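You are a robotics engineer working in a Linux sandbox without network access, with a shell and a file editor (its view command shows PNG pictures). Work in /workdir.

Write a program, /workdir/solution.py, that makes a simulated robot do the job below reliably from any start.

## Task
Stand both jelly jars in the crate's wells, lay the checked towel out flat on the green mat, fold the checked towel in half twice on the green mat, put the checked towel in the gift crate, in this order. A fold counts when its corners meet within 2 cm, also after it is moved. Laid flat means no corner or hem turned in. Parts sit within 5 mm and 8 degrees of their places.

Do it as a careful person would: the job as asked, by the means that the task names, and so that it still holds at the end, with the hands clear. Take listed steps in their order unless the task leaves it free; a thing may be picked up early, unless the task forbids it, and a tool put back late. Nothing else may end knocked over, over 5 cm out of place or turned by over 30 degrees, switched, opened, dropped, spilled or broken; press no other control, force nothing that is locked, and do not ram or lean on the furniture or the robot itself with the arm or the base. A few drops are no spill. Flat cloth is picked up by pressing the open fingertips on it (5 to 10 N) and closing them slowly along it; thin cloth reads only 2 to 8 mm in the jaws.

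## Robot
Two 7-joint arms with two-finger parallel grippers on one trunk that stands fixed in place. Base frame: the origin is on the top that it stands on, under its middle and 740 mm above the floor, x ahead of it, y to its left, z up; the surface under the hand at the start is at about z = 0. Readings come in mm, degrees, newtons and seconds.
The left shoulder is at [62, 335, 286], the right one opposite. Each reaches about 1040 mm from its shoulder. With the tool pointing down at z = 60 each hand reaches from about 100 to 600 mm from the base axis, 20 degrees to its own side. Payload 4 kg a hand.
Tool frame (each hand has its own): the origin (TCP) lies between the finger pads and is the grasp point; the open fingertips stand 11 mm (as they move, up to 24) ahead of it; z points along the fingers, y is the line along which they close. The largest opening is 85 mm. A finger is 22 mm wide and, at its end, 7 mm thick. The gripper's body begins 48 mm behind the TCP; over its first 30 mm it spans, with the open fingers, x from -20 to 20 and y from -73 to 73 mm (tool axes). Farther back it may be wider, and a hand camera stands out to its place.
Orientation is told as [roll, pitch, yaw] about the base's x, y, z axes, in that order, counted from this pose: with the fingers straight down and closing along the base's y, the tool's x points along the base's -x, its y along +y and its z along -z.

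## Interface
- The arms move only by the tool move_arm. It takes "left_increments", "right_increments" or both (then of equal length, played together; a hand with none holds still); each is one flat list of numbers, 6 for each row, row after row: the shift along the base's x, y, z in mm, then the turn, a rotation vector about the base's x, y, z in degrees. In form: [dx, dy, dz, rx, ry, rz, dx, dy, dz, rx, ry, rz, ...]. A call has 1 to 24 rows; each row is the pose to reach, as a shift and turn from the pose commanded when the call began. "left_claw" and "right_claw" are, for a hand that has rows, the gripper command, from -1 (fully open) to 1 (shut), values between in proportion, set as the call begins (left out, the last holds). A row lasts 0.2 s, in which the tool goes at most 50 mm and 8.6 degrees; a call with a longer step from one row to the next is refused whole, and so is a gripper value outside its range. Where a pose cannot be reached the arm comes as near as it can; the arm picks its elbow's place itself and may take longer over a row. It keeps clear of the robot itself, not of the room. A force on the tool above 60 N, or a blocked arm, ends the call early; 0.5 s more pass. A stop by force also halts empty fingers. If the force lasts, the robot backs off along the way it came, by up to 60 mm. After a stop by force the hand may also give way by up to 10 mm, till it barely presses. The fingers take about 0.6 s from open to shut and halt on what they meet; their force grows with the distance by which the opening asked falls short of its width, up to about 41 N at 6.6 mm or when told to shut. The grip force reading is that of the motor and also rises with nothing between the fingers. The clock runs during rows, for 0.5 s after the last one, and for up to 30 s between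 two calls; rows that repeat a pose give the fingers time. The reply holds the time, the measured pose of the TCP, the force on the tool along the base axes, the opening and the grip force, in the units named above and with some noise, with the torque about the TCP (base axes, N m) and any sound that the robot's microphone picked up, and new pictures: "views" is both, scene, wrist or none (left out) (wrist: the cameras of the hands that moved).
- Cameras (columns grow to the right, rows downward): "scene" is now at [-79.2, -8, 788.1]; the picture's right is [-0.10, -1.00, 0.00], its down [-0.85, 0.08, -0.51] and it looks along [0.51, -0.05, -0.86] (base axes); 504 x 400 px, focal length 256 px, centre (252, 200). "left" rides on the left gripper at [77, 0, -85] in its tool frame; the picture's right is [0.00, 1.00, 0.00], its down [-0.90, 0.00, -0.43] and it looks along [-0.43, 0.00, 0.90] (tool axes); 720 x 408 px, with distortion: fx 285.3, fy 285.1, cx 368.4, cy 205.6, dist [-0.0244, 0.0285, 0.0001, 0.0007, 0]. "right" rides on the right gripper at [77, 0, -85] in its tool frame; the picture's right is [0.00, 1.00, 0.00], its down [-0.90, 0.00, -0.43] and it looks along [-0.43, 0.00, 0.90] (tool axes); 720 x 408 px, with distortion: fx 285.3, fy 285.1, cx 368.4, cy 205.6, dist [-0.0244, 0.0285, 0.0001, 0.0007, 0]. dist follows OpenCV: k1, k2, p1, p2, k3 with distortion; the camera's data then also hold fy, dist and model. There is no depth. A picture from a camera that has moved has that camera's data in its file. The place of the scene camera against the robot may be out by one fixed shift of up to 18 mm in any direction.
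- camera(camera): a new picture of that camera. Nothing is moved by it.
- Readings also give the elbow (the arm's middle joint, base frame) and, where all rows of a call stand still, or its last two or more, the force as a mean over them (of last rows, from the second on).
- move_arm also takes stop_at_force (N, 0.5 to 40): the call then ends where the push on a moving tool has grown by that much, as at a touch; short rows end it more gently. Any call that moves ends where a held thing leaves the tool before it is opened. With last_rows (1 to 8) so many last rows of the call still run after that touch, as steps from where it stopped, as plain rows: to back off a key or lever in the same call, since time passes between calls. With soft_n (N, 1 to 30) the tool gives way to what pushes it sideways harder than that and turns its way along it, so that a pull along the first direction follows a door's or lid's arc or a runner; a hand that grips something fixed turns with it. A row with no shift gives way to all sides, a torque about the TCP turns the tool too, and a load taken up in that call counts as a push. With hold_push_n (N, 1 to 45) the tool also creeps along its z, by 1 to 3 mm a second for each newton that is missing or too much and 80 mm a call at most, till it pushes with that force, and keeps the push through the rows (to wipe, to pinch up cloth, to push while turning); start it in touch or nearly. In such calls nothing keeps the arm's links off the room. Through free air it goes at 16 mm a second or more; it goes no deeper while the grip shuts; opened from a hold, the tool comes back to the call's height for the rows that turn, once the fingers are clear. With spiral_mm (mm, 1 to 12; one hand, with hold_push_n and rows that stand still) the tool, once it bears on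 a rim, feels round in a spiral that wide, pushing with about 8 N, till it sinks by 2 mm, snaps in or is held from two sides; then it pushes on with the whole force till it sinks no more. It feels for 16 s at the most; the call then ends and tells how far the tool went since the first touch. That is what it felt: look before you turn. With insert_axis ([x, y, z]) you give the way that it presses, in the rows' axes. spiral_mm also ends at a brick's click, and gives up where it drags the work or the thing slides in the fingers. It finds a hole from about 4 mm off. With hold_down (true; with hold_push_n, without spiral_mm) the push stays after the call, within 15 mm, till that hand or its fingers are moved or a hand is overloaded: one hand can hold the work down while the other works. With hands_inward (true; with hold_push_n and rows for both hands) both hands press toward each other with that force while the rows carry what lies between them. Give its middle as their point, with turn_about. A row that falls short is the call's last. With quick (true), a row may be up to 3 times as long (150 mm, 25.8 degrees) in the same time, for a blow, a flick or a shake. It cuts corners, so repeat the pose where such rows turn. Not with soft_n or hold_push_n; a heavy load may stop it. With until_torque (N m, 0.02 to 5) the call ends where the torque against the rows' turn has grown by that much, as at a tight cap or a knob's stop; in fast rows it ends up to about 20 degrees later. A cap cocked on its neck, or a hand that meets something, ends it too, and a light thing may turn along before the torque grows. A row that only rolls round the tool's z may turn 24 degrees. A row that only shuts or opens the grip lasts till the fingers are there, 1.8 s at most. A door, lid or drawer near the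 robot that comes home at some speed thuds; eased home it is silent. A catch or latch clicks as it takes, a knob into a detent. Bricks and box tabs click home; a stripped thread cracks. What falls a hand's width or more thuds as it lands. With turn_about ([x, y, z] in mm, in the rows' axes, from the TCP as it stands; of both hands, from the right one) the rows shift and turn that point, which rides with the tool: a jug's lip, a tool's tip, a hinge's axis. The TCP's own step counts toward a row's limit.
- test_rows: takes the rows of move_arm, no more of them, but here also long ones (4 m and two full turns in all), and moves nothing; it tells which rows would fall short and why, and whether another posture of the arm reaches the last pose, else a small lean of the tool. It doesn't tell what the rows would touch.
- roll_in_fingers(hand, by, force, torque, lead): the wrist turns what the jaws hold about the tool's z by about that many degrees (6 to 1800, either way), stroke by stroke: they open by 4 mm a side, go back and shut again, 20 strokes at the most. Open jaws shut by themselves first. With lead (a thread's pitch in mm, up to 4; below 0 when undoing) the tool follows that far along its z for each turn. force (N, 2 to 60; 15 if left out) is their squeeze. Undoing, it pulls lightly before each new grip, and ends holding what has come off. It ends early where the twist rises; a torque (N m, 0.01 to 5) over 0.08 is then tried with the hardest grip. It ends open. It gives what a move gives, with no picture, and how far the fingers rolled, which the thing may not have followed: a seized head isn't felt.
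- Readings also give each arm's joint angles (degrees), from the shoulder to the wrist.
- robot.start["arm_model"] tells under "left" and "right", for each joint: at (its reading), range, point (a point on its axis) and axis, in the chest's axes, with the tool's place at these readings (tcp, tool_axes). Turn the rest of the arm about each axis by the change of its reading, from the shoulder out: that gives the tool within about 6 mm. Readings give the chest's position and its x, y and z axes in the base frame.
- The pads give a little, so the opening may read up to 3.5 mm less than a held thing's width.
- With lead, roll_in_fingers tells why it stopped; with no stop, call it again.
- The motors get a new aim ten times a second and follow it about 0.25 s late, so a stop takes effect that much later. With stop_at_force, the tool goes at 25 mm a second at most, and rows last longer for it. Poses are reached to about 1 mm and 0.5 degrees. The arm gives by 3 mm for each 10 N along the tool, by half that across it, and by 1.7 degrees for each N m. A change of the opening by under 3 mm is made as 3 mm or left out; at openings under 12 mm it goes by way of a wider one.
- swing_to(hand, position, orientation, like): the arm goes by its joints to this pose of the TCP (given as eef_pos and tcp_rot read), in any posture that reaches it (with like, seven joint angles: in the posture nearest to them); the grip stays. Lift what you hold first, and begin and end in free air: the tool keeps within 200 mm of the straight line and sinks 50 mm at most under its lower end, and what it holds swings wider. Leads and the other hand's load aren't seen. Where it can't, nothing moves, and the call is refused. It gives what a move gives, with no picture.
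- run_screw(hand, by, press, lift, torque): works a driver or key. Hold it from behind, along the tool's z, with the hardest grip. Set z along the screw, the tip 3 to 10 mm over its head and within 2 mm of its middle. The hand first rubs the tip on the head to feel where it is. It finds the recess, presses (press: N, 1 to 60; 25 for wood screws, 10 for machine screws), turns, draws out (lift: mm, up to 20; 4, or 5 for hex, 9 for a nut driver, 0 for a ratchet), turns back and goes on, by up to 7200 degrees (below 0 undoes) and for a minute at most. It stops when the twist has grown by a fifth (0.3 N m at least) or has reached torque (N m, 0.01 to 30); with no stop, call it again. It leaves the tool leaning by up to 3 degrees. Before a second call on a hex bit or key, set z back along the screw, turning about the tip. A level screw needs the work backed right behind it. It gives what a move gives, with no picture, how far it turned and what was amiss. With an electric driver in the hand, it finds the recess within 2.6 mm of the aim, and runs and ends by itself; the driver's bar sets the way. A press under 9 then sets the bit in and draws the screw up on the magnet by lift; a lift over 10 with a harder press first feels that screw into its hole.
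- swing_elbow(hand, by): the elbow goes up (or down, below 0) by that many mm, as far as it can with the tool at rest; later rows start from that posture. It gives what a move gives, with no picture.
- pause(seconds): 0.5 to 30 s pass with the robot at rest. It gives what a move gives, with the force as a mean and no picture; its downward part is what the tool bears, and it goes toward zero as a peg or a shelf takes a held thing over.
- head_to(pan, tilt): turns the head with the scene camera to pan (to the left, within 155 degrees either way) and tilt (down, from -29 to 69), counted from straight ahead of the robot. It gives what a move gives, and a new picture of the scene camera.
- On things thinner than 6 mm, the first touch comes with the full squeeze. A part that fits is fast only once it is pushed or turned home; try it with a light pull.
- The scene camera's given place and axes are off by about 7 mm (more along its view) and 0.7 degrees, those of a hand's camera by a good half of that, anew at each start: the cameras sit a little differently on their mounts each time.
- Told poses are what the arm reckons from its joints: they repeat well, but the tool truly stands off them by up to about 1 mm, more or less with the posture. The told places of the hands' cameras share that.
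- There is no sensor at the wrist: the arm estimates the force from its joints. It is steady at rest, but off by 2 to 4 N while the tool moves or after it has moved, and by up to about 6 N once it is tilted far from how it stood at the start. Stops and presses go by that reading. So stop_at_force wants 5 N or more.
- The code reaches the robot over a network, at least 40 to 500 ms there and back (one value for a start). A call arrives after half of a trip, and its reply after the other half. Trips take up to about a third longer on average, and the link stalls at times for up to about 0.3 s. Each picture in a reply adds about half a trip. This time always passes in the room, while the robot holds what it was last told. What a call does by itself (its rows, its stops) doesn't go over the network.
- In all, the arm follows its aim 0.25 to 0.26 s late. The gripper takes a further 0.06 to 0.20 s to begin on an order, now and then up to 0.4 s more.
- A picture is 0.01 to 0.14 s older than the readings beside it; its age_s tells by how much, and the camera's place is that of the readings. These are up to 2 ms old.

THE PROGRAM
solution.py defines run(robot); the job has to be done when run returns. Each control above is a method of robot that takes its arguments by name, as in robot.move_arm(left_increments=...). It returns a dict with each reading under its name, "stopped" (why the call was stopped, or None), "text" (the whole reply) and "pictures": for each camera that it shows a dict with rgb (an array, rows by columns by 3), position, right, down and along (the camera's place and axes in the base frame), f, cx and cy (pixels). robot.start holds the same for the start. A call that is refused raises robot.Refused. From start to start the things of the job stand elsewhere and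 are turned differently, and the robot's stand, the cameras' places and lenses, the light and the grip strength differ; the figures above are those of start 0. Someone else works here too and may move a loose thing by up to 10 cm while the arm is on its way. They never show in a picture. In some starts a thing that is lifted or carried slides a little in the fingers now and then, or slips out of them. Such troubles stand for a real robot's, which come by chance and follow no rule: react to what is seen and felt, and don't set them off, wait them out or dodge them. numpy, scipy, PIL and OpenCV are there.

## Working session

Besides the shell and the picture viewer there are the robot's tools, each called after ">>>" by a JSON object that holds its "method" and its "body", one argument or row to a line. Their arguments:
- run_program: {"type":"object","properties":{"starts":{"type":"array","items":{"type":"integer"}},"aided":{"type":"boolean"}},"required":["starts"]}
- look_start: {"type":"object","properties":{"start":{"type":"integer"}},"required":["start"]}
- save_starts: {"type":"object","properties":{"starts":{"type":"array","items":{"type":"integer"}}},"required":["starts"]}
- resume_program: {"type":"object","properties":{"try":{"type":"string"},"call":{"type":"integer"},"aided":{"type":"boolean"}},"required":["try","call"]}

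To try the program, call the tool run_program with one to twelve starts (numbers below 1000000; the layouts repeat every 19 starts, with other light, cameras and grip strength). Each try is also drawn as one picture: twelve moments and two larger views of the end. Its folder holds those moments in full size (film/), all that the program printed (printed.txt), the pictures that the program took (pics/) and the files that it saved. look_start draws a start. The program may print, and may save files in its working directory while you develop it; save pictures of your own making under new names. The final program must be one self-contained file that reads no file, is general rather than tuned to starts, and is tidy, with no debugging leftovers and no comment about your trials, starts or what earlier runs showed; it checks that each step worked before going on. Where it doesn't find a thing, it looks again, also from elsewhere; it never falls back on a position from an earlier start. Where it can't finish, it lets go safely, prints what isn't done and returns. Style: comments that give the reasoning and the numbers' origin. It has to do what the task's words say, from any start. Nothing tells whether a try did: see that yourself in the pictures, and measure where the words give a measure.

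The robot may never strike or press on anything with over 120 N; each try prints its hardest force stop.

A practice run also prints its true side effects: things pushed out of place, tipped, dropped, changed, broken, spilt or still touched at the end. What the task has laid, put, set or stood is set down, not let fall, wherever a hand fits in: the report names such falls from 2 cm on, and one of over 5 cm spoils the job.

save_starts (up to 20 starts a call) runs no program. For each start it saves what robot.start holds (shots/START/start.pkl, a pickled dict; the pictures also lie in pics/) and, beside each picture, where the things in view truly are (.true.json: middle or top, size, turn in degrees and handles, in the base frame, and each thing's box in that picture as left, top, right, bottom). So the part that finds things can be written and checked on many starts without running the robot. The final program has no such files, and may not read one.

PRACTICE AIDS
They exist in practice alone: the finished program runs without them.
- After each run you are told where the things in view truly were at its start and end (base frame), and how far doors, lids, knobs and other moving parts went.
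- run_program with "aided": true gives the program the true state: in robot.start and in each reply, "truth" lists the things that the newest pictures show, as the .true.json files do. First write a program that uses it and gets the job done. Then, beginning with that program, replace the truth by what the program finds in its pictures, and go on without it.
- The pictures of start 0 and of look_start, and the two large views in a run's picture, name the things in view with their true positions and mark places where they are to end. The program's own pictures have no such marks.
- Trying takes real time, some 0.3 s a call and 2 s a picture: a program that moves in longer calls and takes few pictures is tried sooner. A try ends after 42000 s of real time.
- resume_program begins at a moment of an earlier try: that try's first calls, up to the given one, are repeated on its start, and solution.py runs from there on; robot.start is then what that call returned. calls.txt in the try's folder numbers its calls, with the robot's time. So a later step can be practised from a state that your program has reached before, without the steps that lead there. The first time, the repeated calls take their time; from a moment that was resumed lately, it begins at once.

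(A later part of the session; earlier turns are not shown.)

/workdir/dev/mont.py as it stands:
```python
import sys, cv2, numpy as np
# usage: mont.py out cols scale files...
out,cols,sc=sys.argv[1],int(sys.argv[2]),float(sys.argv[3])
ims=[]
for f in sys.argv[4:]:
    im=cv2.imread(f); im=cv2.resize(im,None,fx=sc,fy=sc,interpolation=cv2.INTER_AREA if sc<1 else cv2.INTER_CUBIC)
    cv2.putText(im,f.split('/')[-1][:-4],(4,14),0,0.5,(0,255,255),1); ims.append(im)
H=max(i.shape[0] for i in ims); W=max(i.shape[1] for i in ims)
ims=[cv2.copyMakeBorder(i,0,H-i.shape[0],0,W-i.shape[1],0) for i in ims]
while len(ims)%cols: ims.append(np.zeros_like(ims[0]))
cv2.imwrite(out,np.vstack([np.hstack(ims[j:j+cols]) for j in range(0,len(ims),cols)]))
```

>>> {"method": "run_program", "body": {
  "starts": [190,191,192,193,194,195,198,199,200,201,204,206],
  "aided": true
}}

```text
start 190: the program ran to its end; ended at 422 s after 143 calls; force stops 0; side effects: none; picture: runs/066_start190/film.png
truly, at the start (base frame, mm): cactus jelly jar middle [569.0, 264.0, 41.0], turned -40.0 degrees; cactus jelly jar middle [442.0, 357.0, 41.0], turned 64.0 degrees; checked towel middle [578.0, -309.0, 25.0], its own corners [[684.0, -408.0, 25.0], [593.0, -399.0, 1.0], [488.0, -209.0, 1.0], [617.0, -369.0, 46.0]], 19% lying open; green mat top [285.0, -220.0, 2.0], turned 90.0 degrees; gift crate top [269.0, 185.0, 5.0], turned 90.0 degrees; gift crate middle [303.0, 185.0, 20.0], turned 90.0 degrees
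truly, at the end (base frame, mm): cactus jelly jar middle [439.0, 119.0, 46.0], turned -33.0 degrees; cactus jelly jar middle [440.0, 253.0, 46.0], turned 56.0 degrees; checked towel middle [385.0, -72.0, 9.0], its own corners [[443.0, 18.0, 3.0], [450.0, 12.0, 3.0], [420.0, 80.0, 17.0], [364.0, -127.0, 29.0]], 28% lying open; green mat top [285.0, -220.0, 2.0], turned 90.0 degrees; gift crate top [269.0, 185.0, 5.0], turned 90.0 degrees; gift crate middle [303.0, 185.0, 20.0], turned 90.0 degrees
k0 | 0.18 | 0.54 | 0.68 | 0.89 | 0.93 | 0.98 | 0.48 | 0.26 | Beginning the towel again: the fold is not even | Not done: the towel is not folded in the crate | sim 422s wall 2426s

start 191: the program ran to its end; ended at 519 s after 208 calls; force stops 0; side effects: none; picture: runs/066_start191/film.png
truly, at the start (base frame, mm): cactus jelly jar middle [537.0, 324.0, 41.0], turned -132.0 degrees; cactus jelly jar middle [447.0, 370.0, 41.0], turned 177.0 degrees; checked towel middle [593.0, -257.0, 26.0], its own corners [[711.0, -332.0, 23.0], [637.0, -345.0, 1.0], [519.0, -190.0, 2.0], [674.0, -308.0, 37.0]], 19% lying open; green mat top [285.0, -220.0, 2.0], turned 90.0 degrees; gift crate top [269.0, 185.0, 5.0], turned 90.0 degrees; gift crate middle [303.0, 185.0, 20.0], turned 90.0 degrees
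truly, at the end (base frame, mm): cactus jelly jar middle [439.0, 118.0, 46.0], turned -128.0 degrees; cactus jelly jar middle [439.0, 252.0, 46.0], turned 172.0 degrees; checked towel middle [314.0, -214.0, 3.0], its own corners [[169.0, -3.0, 7.0], [445.0, -11.0, 13.0], [459.0, -431.0, 6.0], [164.0, -429.0, 5.0]], 99% lying open; green mat top [285.0, -220.0, 2.0], turned 90.0 degrees; gift crate top [269.0, 185.0, 5.0], turned 90.0 degrees; gift crate middle [303.0, 185.0, 20.0], turned 90.0 degrees
k1 | 0.18 | 0.45 | 0.53 | 0.64 | 0.86 | 0.93 | 0.98 | 0.94 | 0.99 | 0.96 | 0.99 | 0.94 | Not done: the towel does not lie flat | sim 519s wall 3504s

start 192: the program ran to its end; ended at 593 s after 259 calls; force stops 0; side effects: none; picture: runs/066_start192/film.png
truly, at the start (base frame, mm): cactus jelly jar middle [558.0, 366.0, 41.0], turned 148.0 degrees; cactus jelly jar middle [370.0, 410.0, 41.0], turned -112.0 degrees; checked towel middle [608.0, -293.0, 25.0], its own corners [[690.0, -415.0, 14.0], [601.0, -389.0, 12.0], [572.0, -209.0, 4.0], [649.0, -346.0, 46.0]], 19% lying open; green mat top [285.0, -220.0, 2.0], turned 90.0 degrees; gift crate top [269.0, 185.0, 5.0], turned 90.0 degrees; gift crate middle [303.0, 185.0, 20.0], turned 90.0 degrees
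truly, at the end (base frame, mm): cactus jelly jar middle [439.0, 118.0, 46.0], turned 145.0 degrees; cactus jelly jar middle [440.0, 250.0, 46.0], turned -124.0 degrees; checked towel middle [388.0, -267.0, 7.0], its own corners [[457.0, -459.0, 17.0], [410.0, -440.0, 4.0], [480.0, -82.0, 4.0], [440.0, -41.0, 3.0]], 49% lying open; green mat top [285.0, -220.0, 2.0], turned 90.0 degrees; gift crate top [269.0, 185.0, 5.0], turned 90.0 degrees; gift crate middle [303.0, 185.0, 20.0], turned 90.0 degrees
k2 | 0.18 | 0.54 | Trying the towel again: the towel slipped from the fingers | 0.28 | 0.46 | Trying the towel again: the towel slipped from the fingers | 0.32 | 0.46 | 0.74 | 0.93 | 0.96 | 0.96 | 0.92 | 0.96 | 0.48 | Only the top layer came up. | 0.48 | Only the top layer came up. | 0.47 | Beginning the towel again: the fold is not even | Not done: the towel is not folded in the crate | sim 593s wall 4104s

start 193: the program ran to its end; ended at 541 s after 226 calls; force stops 0; side effects: none; picture: runs/066_start193/film.png
truly, at the start (base frame, mm): cactus jelly jar middle [414.0, 348.0, 41.0], turned -21.0 degrees; cactus jelly jar middle [305.0, 411.0, 41.0], turned -103.0 degrees; checked towel middle [564.0, -214.0, 24.0], its own corners [[678.0, -309.0, 15.0], [581.0, -306.0, 11.0], [468.0, -123.0, 3.0], [620.0, -260.0, 58.0]], 20% lying open; green mat top [285.0, -220.0, 2.0], turned 90.0 degrees; gift crate top [269.0, 185.0, 5.0], turned 90.0 degrees; gift crate middle [303.0, 185.0, 20.0], turned 90.0 degrees
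truly, at the end (base frame, mm): cactus jelly jar middle [441.0, 119.0, 46.0], turned -23.0 degrees; cactus jelly jar middle [440.0, 252.0, 46.0], turned -120.0 degrees; checked towel middle [314.0, -213.0, 3.0], its own corners [[164.0, 0.0, 3.0], [460.0, 1.0, 6.0], [439.0, -393.0, 11.0], [182.0, -412.0, 14.0]], 98% lying open; green mat top [285.0, -220.0, 2.0], turned 90.0 degrees; gift crate top [269.0, 185.0, 5.0], turned 90.0 degrees; gift crate middle [303.0, 185.0, 20.0], turned 90.0 degrees
k3 | 0.20 | 0.55 | 0.55 | 0.66 | 0.86 | 0.90 | 0.84 | 0.71 | 0.93 | 0.96 | 0.84 | 0.92 | Not done: the towel does not lie flat | sim 541s wall 3747s

start 194: the program ran to its end; ended at 444 s after 170 calls; force stops 0; side effects: none; picture: runs/066_start194/film.png
truly, at the start (base frame, mm): cactus jelly jar middle [558.0, 291.0, 41.0], turned 145.0 degrees; cactus jelly jar middle [402.0, 381.0, 41.0], turned -11.0 degrees; checked towel middle [635.0, -311.0, 22.0], its own corners [[725.0, -433.0, 18.0], [639.0, -435.0, 1.0], [592.0, -214.0, 1.0], [697.0, -307.0, 3.0]], 21% lying open; green mat top [285.0, -270.0, 2.0], turned 90.0 degrees; gift crate top [269.0, 135.0, 5.0], turned 90.0 degrees; gift crate middle [303.0, 135.0, 20.0], turned 90.0 degrees
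truly, at the end (base frame, mm): cactus jelly jar middle [438.0, 68.0, 46.0], turned 149.0 degrees; cactus jelly jar middle [437.0, 203.0, 46.0], turned -19.0 degrees; checked towel middle [269.0, 132.0, 9.0], its own corners [[361.0, 68.0, 6.0], [351.0, 64.0, 6.0], [383.0, 63.0, 7.0], [388.0, 66.0, 7.0]], 27% lying open; green mat top [285.0, -270.0, 2.0], turned 90.0 degrees; gift crate top [269.0, 135.0, 5.0], turned 90.0 degrees; gift crate middle [303.0, 135.0, 20.0], turned 90.0 degrees; press lever middle [190.0, 480.0, 25.0], turned 180.0 degrees; press lid middle [348.0, 515.0, 21.0], turned 90.0 degrees
k4 | 0.20 | 0.37 | 0.50 | 0.83 | 0.89 | 0.98 | 0.49 | 0.25[5,17,4,16] | 0.25[16,7,3,13] | 0.26[26,23,7,10] | END 37 | sim 444s wall 2769s

start 195: the program ran to its end; ended at 443 s after 167 calls; force stops 0; side effects: none; picture: runs/066_start195/film.png
truly, at the start (base frame, mm): cactus jelly jar middle [276.0, 435.0, 41.0], turned -103.0 degrees; cactus jelly jar middle [405.0, 373.0, 41.0], turned 177.0 degrees; checked towel middle [578.0, -328.0, 23.0], its own corners [[662.0, -442.0, 20.0], [566.0, -426.0, 1.0], [465.0, -234.0, 9.0], [634.0, -407.0, 37.0]], 21% lying open; green mat top [285.0, -220.0, 2.0], turned 90.0 degrees; gift crate top [269.0, 185.0, 5.0], turned 90.0 degrees; gift crate middle [303.0, 185.0, 20.0], turned 90.0 degrees
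truly, at the end (base frame, mm): cactus jelly jar middle [440.0, 252.0, 46.0], turned -128.0 degrees; cactus jelly jar middle [439.0, 118.0, 46.0], turned 170.0 degrees; checked towel middle [268.0, 179.0, 9.0], its own corners [[366.0, 98.0, 7.0], [362.0, 100.0, 17.0], [372.0, 115.0, 9.0], [362.0, 110.0, 14.0]], 26% lying open; green mat top [285.0, -220.0, 2.0], turned 90.0 degrees; gift crate top [269.0, 185.0, 5.0], turned 90.0 degrees; gift crate middle [303.0, 185.0, 20.0], turned 90.0 degrees; press lever middle [190.0, 530.0, 25.0], turned 180.0 degrees; press lid middle [348.0, 565.0, 21.0], turned 90.0 degrees
k5 | 0.20 | 0.38 | 0.49 | 0.85 | 0.93 | 0.99 | 0.48 | 0.24[20,6,12,16] | 0.24[9,6,7,8] | END 20 | sim 443s wall 3011s

start 198: the program ran to its end; ended at 32 s after 6 calls; force stops 0; side effects: none; picture: runs/066_start198/film.png
truly, at the start (base frame, mm): cactus jelly jar middle [602.0, 107.0, 41.0], turned -107.0 degrees; cactus jelly jar middle [385.0, 293.0, 41.0], turned -155.0 degrees; checked towel middle [609.0, -328.0, 17.0], its own corners [[696.0, -443.0, 1.0], [609.0, -446.0, 1.0], [575.0, -245.0, 1.0], [663.0, -223.0, 1.0]], 29% lying open; green mat top [285.0, -320.0, 2.0], turned 90.0 degrees; gift crate top [269.0, 85.0, 5.0], turned 90.0 degrees; press lid middle [347.0, 465.0, 21.0], turned 90.0 degrees; press base middle [310.0, 680.0, 14.0], turned 90.0 degrees; press lever middle [190.0, 430.0, 25.0], turned 180.0 degrees; post rack middle [395.0, 845.0, 10.0], turned 90.0 degrees
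truly, at the end (base frame, mm): cactus jelly jar middle [602.0, 107.0, 41.0], turned -107.0 degrees; cactus jelly jar middle [385.0, 293.0, 41.0], turned -155.0 degrees; checked towel middle [609.0, -328.0, 17.0], its own corners [[696.0, -443.0, 1.0], [609.0, -446.0, 1.0], [575.0, -245.0, 1.0], [663.0, -223.0, 1.0]], 29% lying open; green mat top [285.0, -320.0, 2.0], turned 90.0 degrees; gift crate top [269.0, 85.0, 5.0], turned 90.0 degrees; gift crate middle [303.0, 85.0, 20.0], turned 90.0 degrees
k8 | Not done: the left hand fell short | sim 32s wall 63s

start 199: the program ran to its end; ended at 478 s after 173 calls; force stops 0; side effects: none; picture: runs/066_start199/film.png
truly, at the start (base frame, mm): cactus jelly jar middle [477.0, 364.0, 41.0], turned 172.0 degrees; cactus jelly jar middle [312.0, 368.0, 41.0], turned -85.0 degrees; checked towel middle [553.0, -285.0, 24.0], its own corners [[637.0, -416.0, 14.0], [543.0, -401.0, 1.0], [441.0, -173.0, 3.0], [610.0, -253.0, 54.0]], 23% lying open; green mat top [285.0, -220.0, 2.0], turned 90.0 degrees; gift crate top [269.0, 185.0, 5.0], turned 90.0 degrees; gift crate middle [303.0, 185.0, 20.0], turned 90.0 degrees
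truly, at the end (base frame, mm): cactus jelly jar middle [440.0, 118.0, 46.0], turned 167.0 degrees; cactus jelly jar middle [441.0, 252.0, 46.0], turned -93.0 degrees; checked towel middle [388.0, -65.0, 7.0], its own corners [[445.0, 45.0, 32.0], [422.0, 45.0, 30.0], [448.0, 11.0, 3.0], [454.0, 13.0, 5.0]], 27% lying open; green mat top [285.0, -220.0, 2.0], turned 90.0 degrees; gift crate top [269.0, 185.0, 5.0], turned 90.0 degrees; gift crate middle [303.0, 185.0, 20.0], turned 90.0 degrees
k9 | 0.23 | 0.40 | 0.77 | 0.83 | 0.92 | 0.95 | 0.98 | 0.49 | 0.24[28,45,32,12] | 0.25[33,43,28,6] | 0.26[43,51,23,7] | Beginning the towel again: the fold is not even | Not done: the towel is not folded in the crate | sim 478s wall 2864s

start 200: the program ran to its end; ended at 25 s after 6 calls; force stops 0; side effects: none; picture: runs/066_start200/film.png
truly, at the start (base frame, mm): cactus jelly jar middle [503.0, 331.0, 41.0], turned -52.0 degrees; cactus jelly jar middle [343.0, 267.0, 41.0], turned 154.0 degrees; checked towel middle [579.0, -367.0, 21.0], its own corners [[683.0, -474.0, 15.0], [629.0, -474.0, 19.0], [496.0, -275.0, 1.0], [633.0, -389.0, 48.0]], 23% lying open; green mat top [285.0, -320.0, 2.0], turned 90.0 degrees; gift crate top [269.0, 85.0, 5.0], turned 90.0 degrees; gift crate middle [303.0, 85.0, 20.0], turned 90.0 degrees
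truly, at the end (base frame, mm): cactus jelly jar middle [503.0, 331.0, 41.0], turned -52.0 degrees; cactus jelly jar middle [343.0, 267.0, 41.0], turned 154.0 degrees; checked towel middle [579.0, -367.0, 21.0], its own corners [[683.0, -474.0, 15.0], [629.0, -474.0, 19.0], [496.0, -275.0, 1.0], [633.0, -389.0, 48.0]], 23% lying open; green mat top [285.0, -320.0, 2.0], turned 90.0 degrees; gift crate top [269.0, 85.0, 5.0], turned 90.0 degrees; gift crate middle [303.0, 85.0, 20.0], turned 90.0 degrees
k10 | Not done: the left hand fell short | sim 25s wall 52s

start 201: the program ran to its end; ended at 26 s after 6 calls; force stops 0; side effects: none; picture: runs/066_start201/film.png
truly, at the start (base frame, mm): cactus jelly jar middle [503.0, 233.0, 41.0], turned 82.0 degrees; cactus jelly jar middle [267.0, 314.0, 41.0], turned -141.0 degrees; checked towel middle [531.0, -277.0, 20.0], its own corners [[663.0, -339.0, 12.0], [572.0, -373.0, 1.0], [395.0, -270.0, 3.0], [617.0, -300.0, 25.0]], 23% lying open; green mat top [235.0, -270.0, 2.0], turned 90.0 degrees; gift crate top [219.0, 135.0, 5.0], turned 90.0 degrees; gift crate middle [253.0, 135.0, 20.0], turned 90.0 degrees
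truly, at the end (base frame, mm): cactus jelly jar middle [503.0, 233.0, 41.0], turned 82.0 degrees; cactus jelly jar middle [267.0, 314.0, 41.0], turned -141.0 degrees; checked towel middle [531.0, -277.0, 20.0], its own corners [[663.0, -339.0, 12.0], [572.0, -373.0, 1.0], [395.0, -270.0, 3.0], [617.0, -300.0, 25.0]], 23% lying open; green mat top [235.0, -270.0, 2.0], turned 90.0 degrees; gift crate top [219.0, 135.0, 5.0], turned 90.0 degrees; gift crate middle [253.0, 135.0, 20.0], turned 90.0 degrees
k11 | Not done: the left hand fell short | sim 26s wall 49s

start 204: the program ran to its end; ended at 447 s after 161 calls; force stops 0; side effects: none; picture: runs/066_start204/film.png
truly, at the start (base frame, mm): cactus jelly jar middle [352.0, 363.0, 41.0], turned 134.0 degrees; cactus jelly jar middle [241.0, 369.0, 41.0], turned 99.0 degrees; checked towel middle [567.0, -307.0, 21.0], its own corners [[688.0, -391.0, 6.0], [610.0, -406.0, 1.0], [472.0, -226.0, 1.0], [613.0, -372.0, 38.0]], 21% lying open; green mat top [235.0, -270.0, 2.0], turned 90.0 degrees; gift crate top [219.0, 135.0, 5.0], turned 90.0 degrees; gift crate middle [253.0, 135.0, 20.0], turned 90.0 degrees
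truly, at the end (base frame, mm): cactus jelly jar middle [386.0, 79.0, 46.0], turned 126.0 degrees; cactus jelly jar middle [395.0, 212.0, 46.0], turned 85.0 degrees; checked towel middle [217.0, 126.0, 11.0], its own corners [[336.0, 65.0, 6.0], [324.0, 62.0, 11.0], [310.0, 61.0, 6.0], [313.0, 61.0, 8.0]], 26% lying open; green mat top [235.0, -270.0, 2.0], turned 90.0 degrees; gift crate top [219.0, 154.0, 5.0], turned 87.0 degrees; gift crate middle [253.0, 153.0, 20.0], turned 87.0 degrees; press lever middle [140.0, 480.0, 25.0], turned 180.0 degrees; press lid middle [297.0, 515.0, 21.0], turned 90.0 degrees
k14 | 0.21 | 0.50 | 0.88 | 0.95 | 0.99 | 0.49 | 0.25[11,15,21,7] | 0.25[19,8,19,7] | 0.26[25,20,10,7] | END 26 | sim 447s wall 2775s

start 206: the program ran to its end; ended at 25 s after 6 calls; force stops 0; side effects: none; picture: runs/066_start206/film.png
truly, at the start (base frame, mm): cactus jelly jar middle [236.0, 285.0, 41.0], turned 85.0 degrees; cactus jelly jar middle [469.0, 362.0, 41.0], turned 150.0 degrees; checked towel middle [536.0, -354.0, 20.0], its own corners [[625.0, -412.0, 1.0], [514.0, -468.0, 1.0], [469.0, -250.0, 1.0], [627.0, -359.0, 1.0]], 22% lying open; green mat top [235.0, -270.0, 2.0], turned 90.0 degrees; gift crate top [219.0, 135.0, 5.0], turned 90.0 degrees; gift crate middle [253.0, 135.0, 20.0], turned 90.0 degrees
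truly, at the end (base frame, mm): cactus jelly jar middle [236.0, 285.0, 41.0], turned 85.0 degrees; cactus jelly jar middle [469.0, 362.0, 41.0], turned 150.0 degrees; checked towel middle [536.0, -354.0, 20.0], its own corners [[625.0, -412.0, 1.0], [514.0, -468.0, 1.0], [469.0, -250.0, 1.0], [627.0, -359.0, 1.0]], 22% lying open; green mat top [235.0, -270.0, 2.0], turned 90.0 degrees; gift crate top [219.0, 135.0, 5.0], turned 90.0 degrees; gift crate middle [253.0, 135.0, 20.0], turned 90.0 degrees
k16 | Not done: the left hand fell short | sim 25s wall 47s
```

```bash
cd /workdir; ls runs | tail -13; for k in 198 200 201 206; do echo == $k; cut -c1-290 runs/066_start$k/log.txt; done
```

```text
065_start7
066_start190
066_start191
066_start192
066_start193
066_start194
066_start195
066_start198
066_start199
066_start200
066_start201
066_start204
066_start206
== 198
1 survey.look t 2.6 {'left_claw': -1.0, 'right_claw': -1.0}  l:[420.5 269.7 341.1   0.   21.9   0.2] F[-0.9, 0.8, 1.7] w85.1  q[  28   26   36  -13 -174] r:[ 420.8 -270.2  341.5   -0.1   21.9    0.2] F[1.0, 0.2, -2.5] w85.1  q[  43   35   71  -25 -157]
2 survey.look t 5.0 {'left_claw': -1.0, 'right_claw': -1.0}  l:[417.  249.9 331.1  29.4  17.2   0.1] F[-0.8, -0.5, 1.3] w85.1  q[  53   44   94  -35 -175] r:[ 416.7 -283.9  330.5  -34.6   16.1   -0.2] F[-0.2, 2.8, -1.4] w85.1  q[  50   43   96  -34 -175]
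3 survey.look t 5.7 {'left_claw': -1.0, 'right_claw': -1.0}  l:[416.1 250.  330.3  29.8  16.8   0.4] F[-1.0, 0.0, 1.3] w85.1  q[  53   44   95  -36 -175] r:[ 416.2 -286.6  327.9  -39.6   15.2   -2.2] F[-1.0, 1.5, -2.6] w85.1  q[  49   46  101  -37 -175]
PRINT Not done: the left hand fell short
4 let_go.try_move t 6.6   l:[416.2 250.  330.4  29.8  16.8   0.4] F[-0.9, 0.1, 1.2] w85.1  q[  53   44   95  -36 -175] r:[ 415.9 -287.   327.9  -39.5   15.3   -2.1] F[-0.9, 1.4, -2.6] w85.1  q[  49   46  101  -37 -175]
5 park.swing t 18.2 {'hand': 'left', 'position': [420.0, 101.57080793892464, 283.0], 'orientation': [0.0, 0.0, 89.99999999999999], 'like': [-10, 25, -45, 90, 18, 75, 55]} 
6 park.swing t 32.2 {'hand': 'right', 'position': [420.0, -478.42919206107536, 283.0], 'orientation': [0.0, 0.0, -89.99999999999999], 'like': [-45, 25, -50, 90, 22, 75, 55]} 
== 200
1 survey.look t 2.6 {'left_claw': -1.0, 'right_claw': -1.0}  l:[420.8 270.5 341.1  -0.1  22.1   0.1] F[-0.5, 0.8, -0.6] w85.1  q[ -4  26 -19   3 165] r:[ 421.6 -269.7  342.1    0.1   21.9    0.1] F[0.2, 0.3, -0.1] w85.1  q[-140  -38 -107  -26 -153]
2 survey.look t 5.3 {'left_claw': -1.0, 'right_claw': -1.0}  l:[415.7 237.6 325.7  48.6  14.    0. ] F[-1.8, 0.0, 0.4] w85.1  q[  4  19 -10   0 116] r:[ 415.8 -289.2  327.   -40.6   14.5   -0.2] F[1.0, 1.0, 1.0] w85.1  q[-133  -47  -78  -38 -175]
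3 survey.look t 6.1 {'left_claw': -1.0, 'right_claw': -1.0}  l:[414.5 232.4 323.9  55.2  12.8   2.2] F[-1.6, -1.4, 1.3] w85.1  q[  4  17 -10  -2 111] r:[ 415.3 -290.4  326.2  -41.4   14.6   -0.3] F[0.9, 1.8, 1.0] w85.1  q[-133  -48  -78  -38 -175]
PRINT Not done: the left hand fell short
4 let_go.try_move t 7.1   l:[414.6 232.5 323.8  55.1  12.7   2.3] F[-1.4, -1.4, 1.3] w85.1  q[  3  17 -10  -2 111] r:[ 415.3 -290.1  325.9  -41.3   14.6   -0.3] F[1.0, 1.9, 1.0] w85.1  q[-133  -48  -78  -38 -175]
5 park.swing t 11.4 {'hand': 'left', 'position': [420.0, 99.2931899777227, 283.0], 'orientation': [0.0, 0.0, 89.99999999999999], 'like': [-10, 25, -45, 90, 18, 75, 55]} 
6 park.swing t 25.4 {'hand': 'right', 'position': [420.0, -480.7068100222773, 283.0], 'orientation': [0.0, 0.0, -89.99999999999999], 'like': [-45, 25, -50, 90, 22, 75, 55]} 
== 201
1 survey.look t 2.5 {'left_claw': -1.0, 'right_claw': -1.0}  l:[420.5 270.5 341.6  -0.1  22.   -0.1] F[0.6, -0.8, 0.9] w85.2  q[-10  27 -29   6 161] r:[ 421.  -269.5  340.8    0.1   22.    -0.2] F[-0.6, -2.2, -0.4] w85.2  q[  35   29   50  -17 -167]
2 survey.look t 5.6 {'left_claw': -1.0, 'right_claw': -1.0}  l:[406.3 246.4 326.3  48.6  13.9  -0.2] F[1.0, -0.6, 1.9] w85.2  q[ -3  18 -20   2 114] r:[ 407.2 -280.5  326.8  -40.3   15.     0.1] F[0.6, 0.3, -0.5] w85.2  q[  53   47  104  -37 -175]
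3 survey.look t 6.5 {'left_claw': -1.0, 'right_claw': -1.0}  l:[403.5 241.7 324.   55.5  12.6   2.1] F[1.2, -1.1, 0.9] w85.2  q[ -3  16 -19   0 109] r:[ 407.  -281.5  326.   -40.8   15.    -0. ] F[0.2, 1.2, -2.3] w85.2  q[  52   48  104  -37 -175]
PRINT Not done: the left hand fell short
4 let_go.try_move t 7.7   l:[403.8 241.9 324.   55.4  12.7   2.1] F[1.1, -1.3, 0.9] w85.2  q[ -3  16 -19   0 109] r:[ 406.9 -281.4  326.1  -40.8   15.     0. ] F[0.0, 1.3, -2.3] w85.2  q[  52   48  104  -37 -175]
5 park.swing t 11.7 {'hand': 'left', 'position': [420.0, 151.61616356363078, 283.0], 'orientation': [0.0, 0.0, 89.99999999999999], 'like': [-10, 25, -45, 90, 18, 75, 55]} 
6 park.swing t 25.5 {'hand': 'right', 'position': [420.0, -428.3838364363692, 283.0], 'orientation': [0.0, 0.0, -89.99999999999999], 'like': [-45, 25, -50, 90, 22, 75, 55]} 
== 206
1 survey.look t 2.6 {'left_claw': -1.0, 'right_claw': -1.0}  l:[420.5 269.9 340.9   0.   22.    0.2] F[-0.4, -0.3, -0.3] w85.3  q[ -5  26 -21   3 165] r:[ 420.9 -270.   341.4    0.1   21.8    0.1] F[0.7, -1.4, -0.4] w85.3  q[  40   32   63  -22 -161]
2 survey.look t 5.5 {'left_claw': -1.0, 'right_claw': -1.0}  l:[405.5 246.9 326.4  48.5  14.2  -0.1] F[-1.1, -0.6, -2.0] w85.3  q[  2  17 -12   0 117] r:[ 407.8 -279.1  326.9  -40.1   15.    -0.1] F[0.5, -0.5, -0.2] w85.3  q[  52   47  104  -37 -175]
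3 survey.look t 6.3 {'left_claw': -1.0, 'right_claw': -1.0}  l:[403.6 242.6 323.7  55.4  12.8   2.4] F[-0.6, 0.7, -0.8] w85.3  q[  1  16 -11  -2 111] r:[ 406.9 -280.4  326.1  -41.2   14.5   -0.4] F[0.6, -0.5, -0.8] w85.3  q[  53   47  105  -37 -175]
PRINT Not done: the left hand fell short
4 let_go.try_move t 7.2   l:[403.4 242.5 323.9  55.3  12.8   2.4] F[-0.7, 0.3, -0.5] w85.3  q[  1  15 -11  -2 111] r:[ 406.9 -280.1  326.1  -40.9   14.5   -0.3] F[0.6, -0.6, -0.5] w85.3  q[  53   47  105  -37 -175]
5 park.swing t 11.2 {'hand': 'left', 'position': [420.0, 158.41935560871377, 283.0], 'orientation': [0.0, 0.0, 89.99999999999999], 'like': [-10, 25, -45, 90, 18, 75, 55]} 
6 park.swing t 24.8 {'hand': 'right', 'position': [420.0, -421.5806443912862, 283.0], 'orientation': [0.0, 0.0, -89.99999999999999], 'like': [-45, 25, -50, 90, 22, 75, 55]} 
```

```bash
cd /workdir; python3 dev/folds.py 066_start190 066_start192 066_start194 066_start195 066_start199 066_start204
```

```text
066_start190
  flat [[-115,-205,4],[175,-210,6],[177,221,6],[-118,218,3]]
  113 fold_lengthw w2.8/2.8      [[-90,-205,4],[153,-210,6],[155,223,5],[-87,227,3]] r244 l243 max500
  114 fold_lengthw w2.8/2.8      [[217,-195,18],[223,-202,21],[214,220,17],[207,237,22]] r10 l19 max440
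  115 fold_lengthw w2.8/2.8      [[164,-196,3],[165,-200,7],[166,230,3],[161,236,3]] r6 l8 max437
  117 release w36.0/35.6         [[162,-195,3],[163,-197,6],[164,232,3],[159,238,3]] r4 l8 max436
  look                           [[162,-195,3],[163,-197,6],[164,232,3],[159,238,3]] r4 l8 max436
  129 straddle w12.8             [[155,-176,7],[157,-180,6],[165,231,3],[159,238,3]] r5 l9 max419
  130 straddle w12.4             [[157,-177,12],[149,-177,11],[165,231,3],[159,238,3]] r8 l9 max416
  131 fold_across w12.4          [[43,-85,3],[135,-5,125],[165,231,3],[159,238,3]] r172 l9 max344
  132 fold_across w12.4          [[83,4,43],[152,139,23],[165,232,3],[159,238,3]] r153 l8 max249
  136 lay_flap w0.0              [[83,6,42],[148,143,19],[165,232,3],[159,238,3]] r153 l8 max247
  138 lay_flap w0.0              [[75,22,35],[155,238,22],[166,232,3],[159,238,3]] r231 l9 max234
  look                           [[80,93,29],[136,300,17],[166,232,3],[159,238,3]] r215 l9 max215
066_start192
  flat [[-119,-202,3],[177,-204,3],[172,228,5],[-119,220,12]]
  212 fold_lengthw w2.8/2.4      [[-87,-210,3],[155,-207,3],[152,228,5],[-95,223,13]] r243 l248 max500
  213 fold_lengthw w2.8/2.4      [[221,-202,30],[225,-201,15],[222,231,15],[205,226,16]] r16 l18 max434
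  214 fold_lengthw w2.8/2.4      [[142,-208,6],[166,-202,4],[166,231,7],[166,228,3]] r25 l5 max441
  216 release w36.0/36.4         [[142,-207,6],[166,-201,4],[163,232,7],[164,228,3]] r25 l6 max441
  look                           [[142,-207,6],[166,-201,4],[163,232,7],[164,228,3]] r25 l6 max441
  228 straddle w4.5              [[126,-148,25],[118,-148,54],[163,231,6],[164,228,3]] r30 l4 max386
  229 straddle w3.1              [[123,-150,46],[110,-147,69],[163,231,6],[164,228,3]] r27 l4 max388
  233 lay_flap w0.0              [[138,-170,24],[162,-192,24],[163,231,6],[164,228,3]] r33 l4 max424
  235 lay_flap w0.0              [[141,-183,16],[165,-203,3],[164,227,6],[164,224,3]] r34 l4 max431
  look                           [[141,-183,16],[165,-203,3],[164,227,6],[164,224,3]] r34 l4 max431
  247 straddle w3.1              [[139,-152,20],[156,-174,28],[164,224,6],[164,224,3]] r29 l3 max400
  248 straddle w3.1              [[138,-154,39],[155,-172,46],[164,224,6],[164,224,3]] r26 l3 max399
  252 lay_flap w0.0              [[144,-179,8],[158,-207,3],[164,224,6],[164,224,3]] r32 l3 max432
  254 lay_flap w0.0              [[142,-219,16],[148,-225,8],[179,188,4],[162,203,3]] r12 l23 max429
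  look                           [[172,-237,17],[125,-218,4],[195,139,4],[155,180,3]] r52 l57 max419
066_start194
  flat [[-121,-207,3],[175,-206,5],[173,227,6],[-120,224,3]]
  109 fold_lengthw w2.4/2.4      [[-95,-209,3],[154,-208,5],[154,228,4],[-96,226,3]] r249 l250 max504
  110 fold_lengthw w2.4/2.4      [[208,-200,13],[222,-200,16],[217,235,19],[214,232,14]] r14 l7 max436
  111 fold_lengthw w2.4/2.4      [[165,-204,3],[167,-201,7],[165,235,6],[166,231,3]] r5 l5 max440
  113 release w36.4/36.4         [[165,-203,3],[167,-201,7],[165,235,6],[165,231,3]] r5 l5 max439
  look                           [[165,-203,3],[167,-201,7],[165,235,6],[165,231,3]] r5 l5 max439
  125 straddle w4.8              [[156,-169,8],[160,-161,21],[166,233,5],[165,231,3]] r16 l3 max403
  126 straddle w4.8              [[155,-165,26],[159,-158,41],[165,233,5],[165,231,3]] r17 l3 max400
  127 fold_across w4.3           [[143,-7,152],[146,0,165],[165,233,5],[165,231,3]] r16 l3 max283
  128 fold_across w4.3           [[160,147,43],[164,157,54],[165,233,5],[165,231,3]] r15 l3 max94
  132 lay_flap w0.0              [[169,217,10],[167,233,11],[165,233,7],[165,231,3]] r16 l4 max17
  134 lay_flap w0.0              [[169,217,11],[167,233,11],[166,233,6],[165,231,3]] r16 l4 max17
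  look                           [[169,217,11],[167,233,11],[166,233,6],[165,231,3]] r16 l4 max17
  look                           [[168,236,9],[168,249,9],[166,234,5],[166,232,3]] r13 l3 max18
  look                           [[167,256,7],[168,266,6],[166,240,4],[166,233,3]] r10 l7 max33
  164 straddle w8.8/7.9          [[165,258,6],[166,266,4],[165,240,4],[166,233,3]] r8 l7 max33
  165 straddle w3.6/3.1          [[160,262,6],[160,271,3],[160,244,4],[161,236,3]] r9 l8 max35
  166 stow w3.6/3.1              [[112,277,34],[87,280,6],[73,279,8],[72,290,8]] r38 l11 max49
  167 stow w3.6/3.1              [[98,334,6],[103,338,6],[76,337,6],[66,333,6]] r6 l11 max37
  169 release w36.4/36.0         [[99,333,7],[104,336,7],[77,338,6],[67,334,6]] r6 l11 max37
  170 look w85.2/85.2            [[99,333,7],[104,336,7],[77,338,6],[67,334,6]] r6 l11 max37
066_start195
  flat [[-115,-208,3],[181,-205,4],[172,223,12],[-119,219,3]]
  114 fold_lengthw w2.9/2.9      [[-90,-212,3],[159,-209,4],[151,223,12],[-96,224,3]] r250 l248 max503
  115 fold_lengthw w2.9/2.9      [[215,-202,14],[224,-202,16],[226,227,17],[206,232,15]] r9 l21 max434
  116 fold_lengthw w2.9/2.9      [[166,-204,3],[168,-202,5],[164,228,14],[164,234,3]] r3 l13 max438
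  118 release w35.5/36.0         [[163,-203,3],[165,-202,5],[162,228,14],[162,234,3]] r3 l13 max437
  look                           [[163,-203,3],[165,-202,5],[162,228,14],[162,234,3]] r3 l13 max437
  130 straddle w5.5              [[138,-182,15],[144,-174,35],[162,228,14],[162,234,3]] r22 l13 max417
  131 straddle w4.3              [[140,-180,34],[152,-168,48],[162,228,14],[162,234,3]] r22 l13 max416
  132 fold_across w4.3           [[131,-17,157],[140,-5,169],[162,228,14],[162,234,3]] r19 l13 max296
  133 fold_across w4.3           [[155,145,48],[164,156,54],[162,228,14],[162,234,3]] r15 l13 max100
  137 lay_flap w0.0              [[165,219,16],[159,233,13],[163,228,13],[162,234,3]] r16 l12 max20
  139 lay_flap w0.0              [[165,219,16],[159,233,13],[163,228,13],[162,234,3]] r16 l12 max20
  look                           [[165,219,16],[159,233,13],[163,228,13],[162,234,3]] r16 l12 max20
  look                           [[165,230,11],[159,235,9],[164,231,9],[162,234,3]] r8 l7 max9
  161 straddle w4.0/10.8         [[167,227,12],[160,236,9],[166,232,9],[162,234,3]] r12 l7 max12
  162 straddle w4.0/8.4          [[168,220,13],[164,230,9],[173,223,12],[169,228,3]] r11 l11 max13
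  163 stow w4.0/7.2              [[88,257,14],[95,265,12],[90,245,14],[94,252,3]] r11 l14 max21
  164 stow w4.0/7.2              [[76,329,14],[87,334,9],[77,319,17],[80,317,7]] r13 l11 max20
  166 release w36.0/36.0         [[78,331,14],[88,336,9],[78,321,17],[82,319,7]] r12 l11 max20
  167 look w85.2/85.2            [[78,331,14],[88,336,9],[78,321,17],[82,319,7]] r12 l11 max20
066_start199
  flat [[-124,-206,7],[170,-213,3],[174,219,11],[-120,222,3]]
  127 fold_lengthw w2.5/2.5      [[-99,-208,7],[148,-215,3],[154,220,10],[-93,225,3]] r248 l248 max503
  128 fold_lengthw w2.5/2.5      [[209,-205,19],[219,-209,20],[216,225,15],[207,229,16]] r11 l10 max439
  129 fold_lengthw w2.5/2.5      [[163,-204,3],[168,-204,5],[167,228,12],[163,231,4]] r5 l9 max436
  131 release w36.4/36.4         [[163,-204,3],[168,-204,5],[166,228,12],[162,231,4]] r5 l9 max436
  look                           [[163,-204,3],[168,-204,5],[166,228,12],[162,231,4]] r5 l9 max436
  143 straddle w5.0              [[122,-175,7],[121,-180,11],[166,226,11],[162,231,3]] r6 l10 max414
  144 straddle w4.3              [[120,-174,22],[118,-181,31],[166,226,11],[162,231,3]] r12 l10 max416
  145 fold_across w4.3           [[108,-15,146],[106,-21,154],[166,226,11],[162,231,3]] r10 l10 max300
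  146 fold_across w4.3           [[126,139,45],[129,135,55],[166,226,11],[162,231,3]] r11 l10 max114
  150 lay_flap w0.0              [[127,151,38],[165,172,26],[166,226,12],[162,231,3]] r45 l11 max94
  152 lay_flap w0.0              [[129,218,31],[160,214,38],[165,228,14],[162,231,3]] r32 l12 max45
  look                           [[129,218,31],[160,214,38],[165,228,14],[162,231,3]] r32 l12 max45
  look                           [[134,243,33],[161,238,37],[168,231,5],[162,231,3]] r28 l6 max46
  look                           [[136,265,30],[159,265,32],[168,233,5],[162,231,3]] r23 l7 max52
066_start204
  flat [[-109,-206,5],[185,-212,3],[184,221,4],[-110,215,5]]
  97 fold_lengthw w2.4/2.4       [[-84,-210,5],[164,-214,3],[164,222,4],[-84,221,5]] r249 l249 max501
  98 fold_lengthw w2.4/2.4       [[207,-199,16],[218,-203,16],[224,230,14],[211,229,16]] r12 l13 max433
  99 fold_lengthw w2.4/2.4       [[160,-201,3],[167,-202,5],[169,231,4],[163,232,3]] r7 l6 max434
  101 release w36.4/36.4         [[160,-201,3],[168,-202,5],[169,231,4],[163,232,3]] r8 l6 max434
  look                           [[160,-201,3],[168,-202,5],[169,231,4],[163,232,3]] r8 l6 max434
  113 straddle w3.6              [[150,-172,11],[149,-181,16],[169,228,4],[163,232,3]] r10 l7 max413
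  114 straddle w3.6              [[152,-169,31],[153,-176,37],[169,228,4],[163,232,3]] r9 l7 max410
  115 fold_across w3.6           [[140,-3,151],[135,-15,159],[169,228,4],[163,232,3]] r15 l7 max293
  116 fold_across w3.6           [[160,157,40],[159,149,55],[169,228,4],[163,232,3]] r17 l7 max98
  120 lay_flap w0.0              [[163,215,20],[171,239,4],[169,228,4],[163,232,3]] r30 l7 max30
  122 lay_flap w0.0              [[166,219,10],[171,239,5],[169,228,4],[163,232,3]] r21 l7 max21
  look                           [[166,219,10],[171,239,5],[169,228,4],[163,232,3]] r21 l7 max21
  look                           [[171,243,9],[176,260,3],[173,241,4],[166,243,3]] r19 l7 max20
  look                           [[178,257,7],[177,266,3],[173,241,4],[166,242,3]] r10 l7 max26
  155 straddle w6.5/7.6          [[180,255,8],[180,265,3],[178,240,3],[171,242,3]] r11 l7 max25
  156 straddle w4.0/2.4          [[174,260,8],[173,270,3],[176,243,5],[171,243,3]] r11 l5 max27
  157 stow w4.0/2.4              [[110,288,13],[117,294,13],[96,279,5],[93,282,5]] r9 l4 max28
  158 stow w4.0/2.4              [[89,332,12],[101,335,6],[78,331,8],[75,331,6]] r14 l4 max26
  160 release w36.0/36.4         [[89,332,11],[101,335,6],[78,331,8],[75,331,6]] r13 l4 max26
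  161 look w85.2/85.2            [[89,332,11],[101,335,6],[78,331,8],[75,331,6]] r13 l4 max26
```

```bash
cd /workdir; f=""; for k in 190 199 204 194; do r=runs/066_start$k; f="$f $(ls $r/p*_straddle_right.png | head -2) $(ls $r/p*_fold_across_right.png | head -2)"; done; python3 dev/mont.py view/m.png 4 0.62 $f; for k in 190 199 204 194 195; do echo == $k; grep -E "fold_across.straddle|straddle.press|NOTE start" runs/066_start$k/log.txt | sed -E 's/ q\[.*//; s/\{.*\}//' | head -12 | cut -c1-170; done
```

```text
== 190
NOTE start [ 382.3 -366.1] end [390.7 -44.6]
123 fold_across.straddle t 374.3   r:[ 381.6 -396.7   69.7 -180.8   -0.    -2.1] F[0.2, 0.8, 0.9] w60.0 
124 fold_across.straddle t 375.8   r:[ 381.4 -395.8    8.9 -180.8   -0.    -2.1] F[0.9, 4.0, 0.5] w60.0 
125 straddle.press t 377.9   r:[ 382.5 -395.8   -1.7 -180.8   -0.1   -1.9] F[-1.6, -0.5, 9.9] w61.2 [-0.16, -0.22]
126 fold_across.straddle t 379.3   r:[ 382.5 -392.3    1.5 -181.     0.1   -1.9] F[0.4, -3.7, 12.9] w46.8 [-0.4, -0.03]
127 fold_across.straddle t 381.2   r:[ 382.7 -384.4    3.3 -181.    -0.1   -3.4] F[-1.2, -7.3, 14.1] w32.0 [-0.65, -0.15]
128 fold_across.straddle t 382.6  STOP stopped in row 2 (right hand): the held thing left the tool; r:[ 382.  -374.7    4.5 -180.4   -0.2   -5.2] F[-0.1, 2.0, -1.5] w18.4
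129 fold_across.straddle t 384.5   r:[ 382.8 -369.2    4.7 -181.1   -0.2   -7.6] F[-1.0, -5.0, 8.5] w12.8 [-0.63, 0.09]
130 fold_across.straddle t 386.1   r:[ 382.6 -365.8   23.6 -181.    -0.2   -8.2] F[0.1, 1.3, -0.1] w12.4 
== 199
NOTE start [ 388.3 -371.5] end [395.6 -48.5]
137 fold_across.straddle t 380.7   r:[ 388.6 -401.4   70.2 -179.6    0.    -2.1] F[0.0, -0.1, 1.5] w60.5 
138 fold_across.straddle t 382.1   r:[ 388.4 -401.9    8.3 -179.2   -0.1   -2.1] F[1.0, 1.3, -0.8] w60.5 
139 straddle.press t 384.1   r:[ 388.1 -401.8   -1.7 -179.4   -0.1   -1.8] F[-4.3, -1.6, 10.9] w61.2 [-0.07, -0.06]
140 fold_across.straddle t 385.3   r:[ 389.  -397.     0.6 -179.2    0.1   -1.9] F[-5.1, -5.7, 15.0] w48.2 [-0.21, -0.06]
141 fold_across.straddle t 387.1   r:[ 389.8 -390.9    2.9 -179.5    0.    -3.2] F[-2.3, -9.8, 14.9] w33.5 [-0.41, 0.02]
142 fold_across.straddle t 388.3   r:[ 389.1 -378.9    4.1 -179.3   -0.1   -6.1] F[-1.0, -6.0, 9.8] w17.6 [-0.26, -0.05]
143 fold_across.straddle t 389.9   r:[ 388.1 -369.3    3.8 -179.2    0.    -8.3] F[0.7, -3.5, 9.9] w5.0 [0.14, -0.1]
144 fold_across.straddle t 391.5   r:[ 386.  -367.7   23.3 -179.3    0.3   -8.4] F[-1.6, -0.4, -0.8] w4.3 
== 204
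NOTE start [ 336.6 -420.4] end [344.8 -95.1]
107 fold_across.straddle t 305.8   r:[ 335.9 -450.    69.9 -179.6   -0.1   -2.3] F[-1.5, -0.2, 1.4] w60.4 
108 fold_across.straddle t 307.1   r:[ 337.9 -451.4    8.1 -179.2    0.2   -2. ] F[-2.1, -1.1, 0.8] w60.4 
109 straddle.press t 309.1   r:[ 337.5 -450.6   -1.  -179.1    0.    -1.7] F[-2.5, -1.2, 8.5] w60.8 [0.2, -0.53]
110 fold_across.straddle t 310.3   r:[ 338.  -447.7    1.4 -179.6   -0.3   -1.9] F[-1.8, -7.4, 10.2] w47.5 [0.0, -0.4]
111 fold_across.straddle t 311.5   r:[ 337.4 -437.3    3.5 -179.3   -0.2   -3.3] F[-1.4, -6.9, 10.8] w33.1 [-0.14, -0.48]
112 fold_across.straddle t 313.0  STOP stopped in row 2 (right hand): the held thing left the tool; r:[ 337.  -430.6    4.8 -179.6    0.    -5.3] F[-2.0, 1.7, 0.0] w17.6 
113 fold_across.straddle t 314.7   r:[ 337.4 -419.8    4.4 -179.4   -0.    -8. ] F[-0.8, -1.6, 8.5] w3.6 [0.33, -0.42]
114 fold_across.straddle t 316.1   r:[ 336.6 -419.8   23.7 -179.4    0.1   -8. ] F[-2.2, 1.2, 0.7] w3.6 
150 straddle.press t 419.1   l:[282.5 -30.    1.1 271.1  -3.    0. ] F[1.2, 0.9, 8.9] w54.0 [0.05, -0.04]
151 straddle.press t 421.1   l:[282.5 -30.    1.1 271.1  -3.    0. ] F[1.3, 0.8, 9.0] w54.0 [0.07, -0.03]
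== 194
NOTE start [ 386.  -420.8] end [391.3 -96.5]
119 fold_across.straddle t 311.0   r:[ 384.8 -450.2   69.5 -180.6    0.1   -2. ] F[1.5, -0.2, -2.4] w60.0 
120 fold_across.straddle t 312.1   r:[ 386.5 -451.1    8.3 -180.     0.2   -2.1] F[-0.2, -0.7, -0.5] w60.0 
121 straddle.press t 314.1   r:[ 386.8 -451.4   -1.5 -180.     0.1   -1.7] F[-3.3, -0.9, 10.3] w60.8 [-0.13, -0.42]
122 fold_across.straddle t 315.8   r:[ 387.3 -447.3    1.3 -180.6   -0.2   -1.9] F[-2.2, -3.8, 15.1] w48.8 [-0.42, -0.37]
123 fold_across.straddle t 316.9   r:[ 386.5 -438.4    3.7 -180.2   -0.1   -3.4] F[0.5, -6.1, 11.9] w31.9 [-0.46, -0.25]
124 fold_across.straddle t 318.5   r:[ 385.7 -430.6    4.6 -180.4   -0.2   -5.7] F[1.0, -8.2, 10.2] w19.6 [-0.15, -0.05]
125 fold_across.straddle t 320.2   r:[ 384.5 -418.     4.3 -180.5   -0.1   -8.2] F[-0.1, -4.4, 10.2] w4.8 [-0.12, -0.27]
126 fold_across.straddle t 321.5   r:[ 383.1 -415.1   23.  -180.5    0.4   -8.7] F[-1.5, 0.5, -2.1] w4.8 
160 straddle.press t 419.0   l:[325.4 -40.1   0.9 272.6  -2.9  -0.1] F[-0.4, 1.9, 9.6] w54.4 [-0.04, -0.17]
== 195
NOTE start [ 380.4 -372.9] end [389.8 -48.8]
124 fold_across.straddle t 338.5   r:[ 379.8 -402.5   70.3 -180.     0.1   -2. ] F[1.8, -1.5, -1.3] w60.0 
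125 fold_across.straddle t 339.6   r:[ 381.  -402.5    8.6 -179.5   -0.2   -2.2] F[0.6, 0.1, -0.5] w60.0 
126 straddle.press t 341.4   r:[ 381.6 -403.    -1.7 -179.6   -0.2   -1.8] F[1.4, -1.6, 10.1] w61.2 [0.34, 0.27]
127 fold_across.straddle t 342.4   r:[ 381.9 -400.5    0.9 -179.7    0.    -2. ] F[1.0, -8.5, 12.9] w49.6 [-0.06, 0.1]
128 fold_across.straddle t 343.5   r:[ 381.5 -389.5    3.2 -179.9   -0.2   -2.9] F[2.9, -10.1, 10.8] w34.4 [0.15, 0.11]
129 fold_across.straddle t 345.0   r:[ 379.3 -380.9    4.4 -179.6    0.1   -6.3] F[2.5, -7.5, 12.8] w17.2 [0.04, 0.23]
130 fold_across.straddle t 346.9   r:[ 378.2 -370.9    4.  -179.7    0.2   -8.4] F[-1.1, -6.4, 9.4] w5.5 [0.62, -0.06]
131 fold_across.straddle t 348.5   r:[ 378.1 -369.7   24.6 -179.7    0.2   -8.5] F[0.9, -2.5, -0.8] w4.3 
157 straddle.press t 419.7   l:[325.4 -16.    1.7 270.9  -3.2   0.1] F[-0.8, -0.3, 9.0] w54.0 [0.24, -0.3]
```

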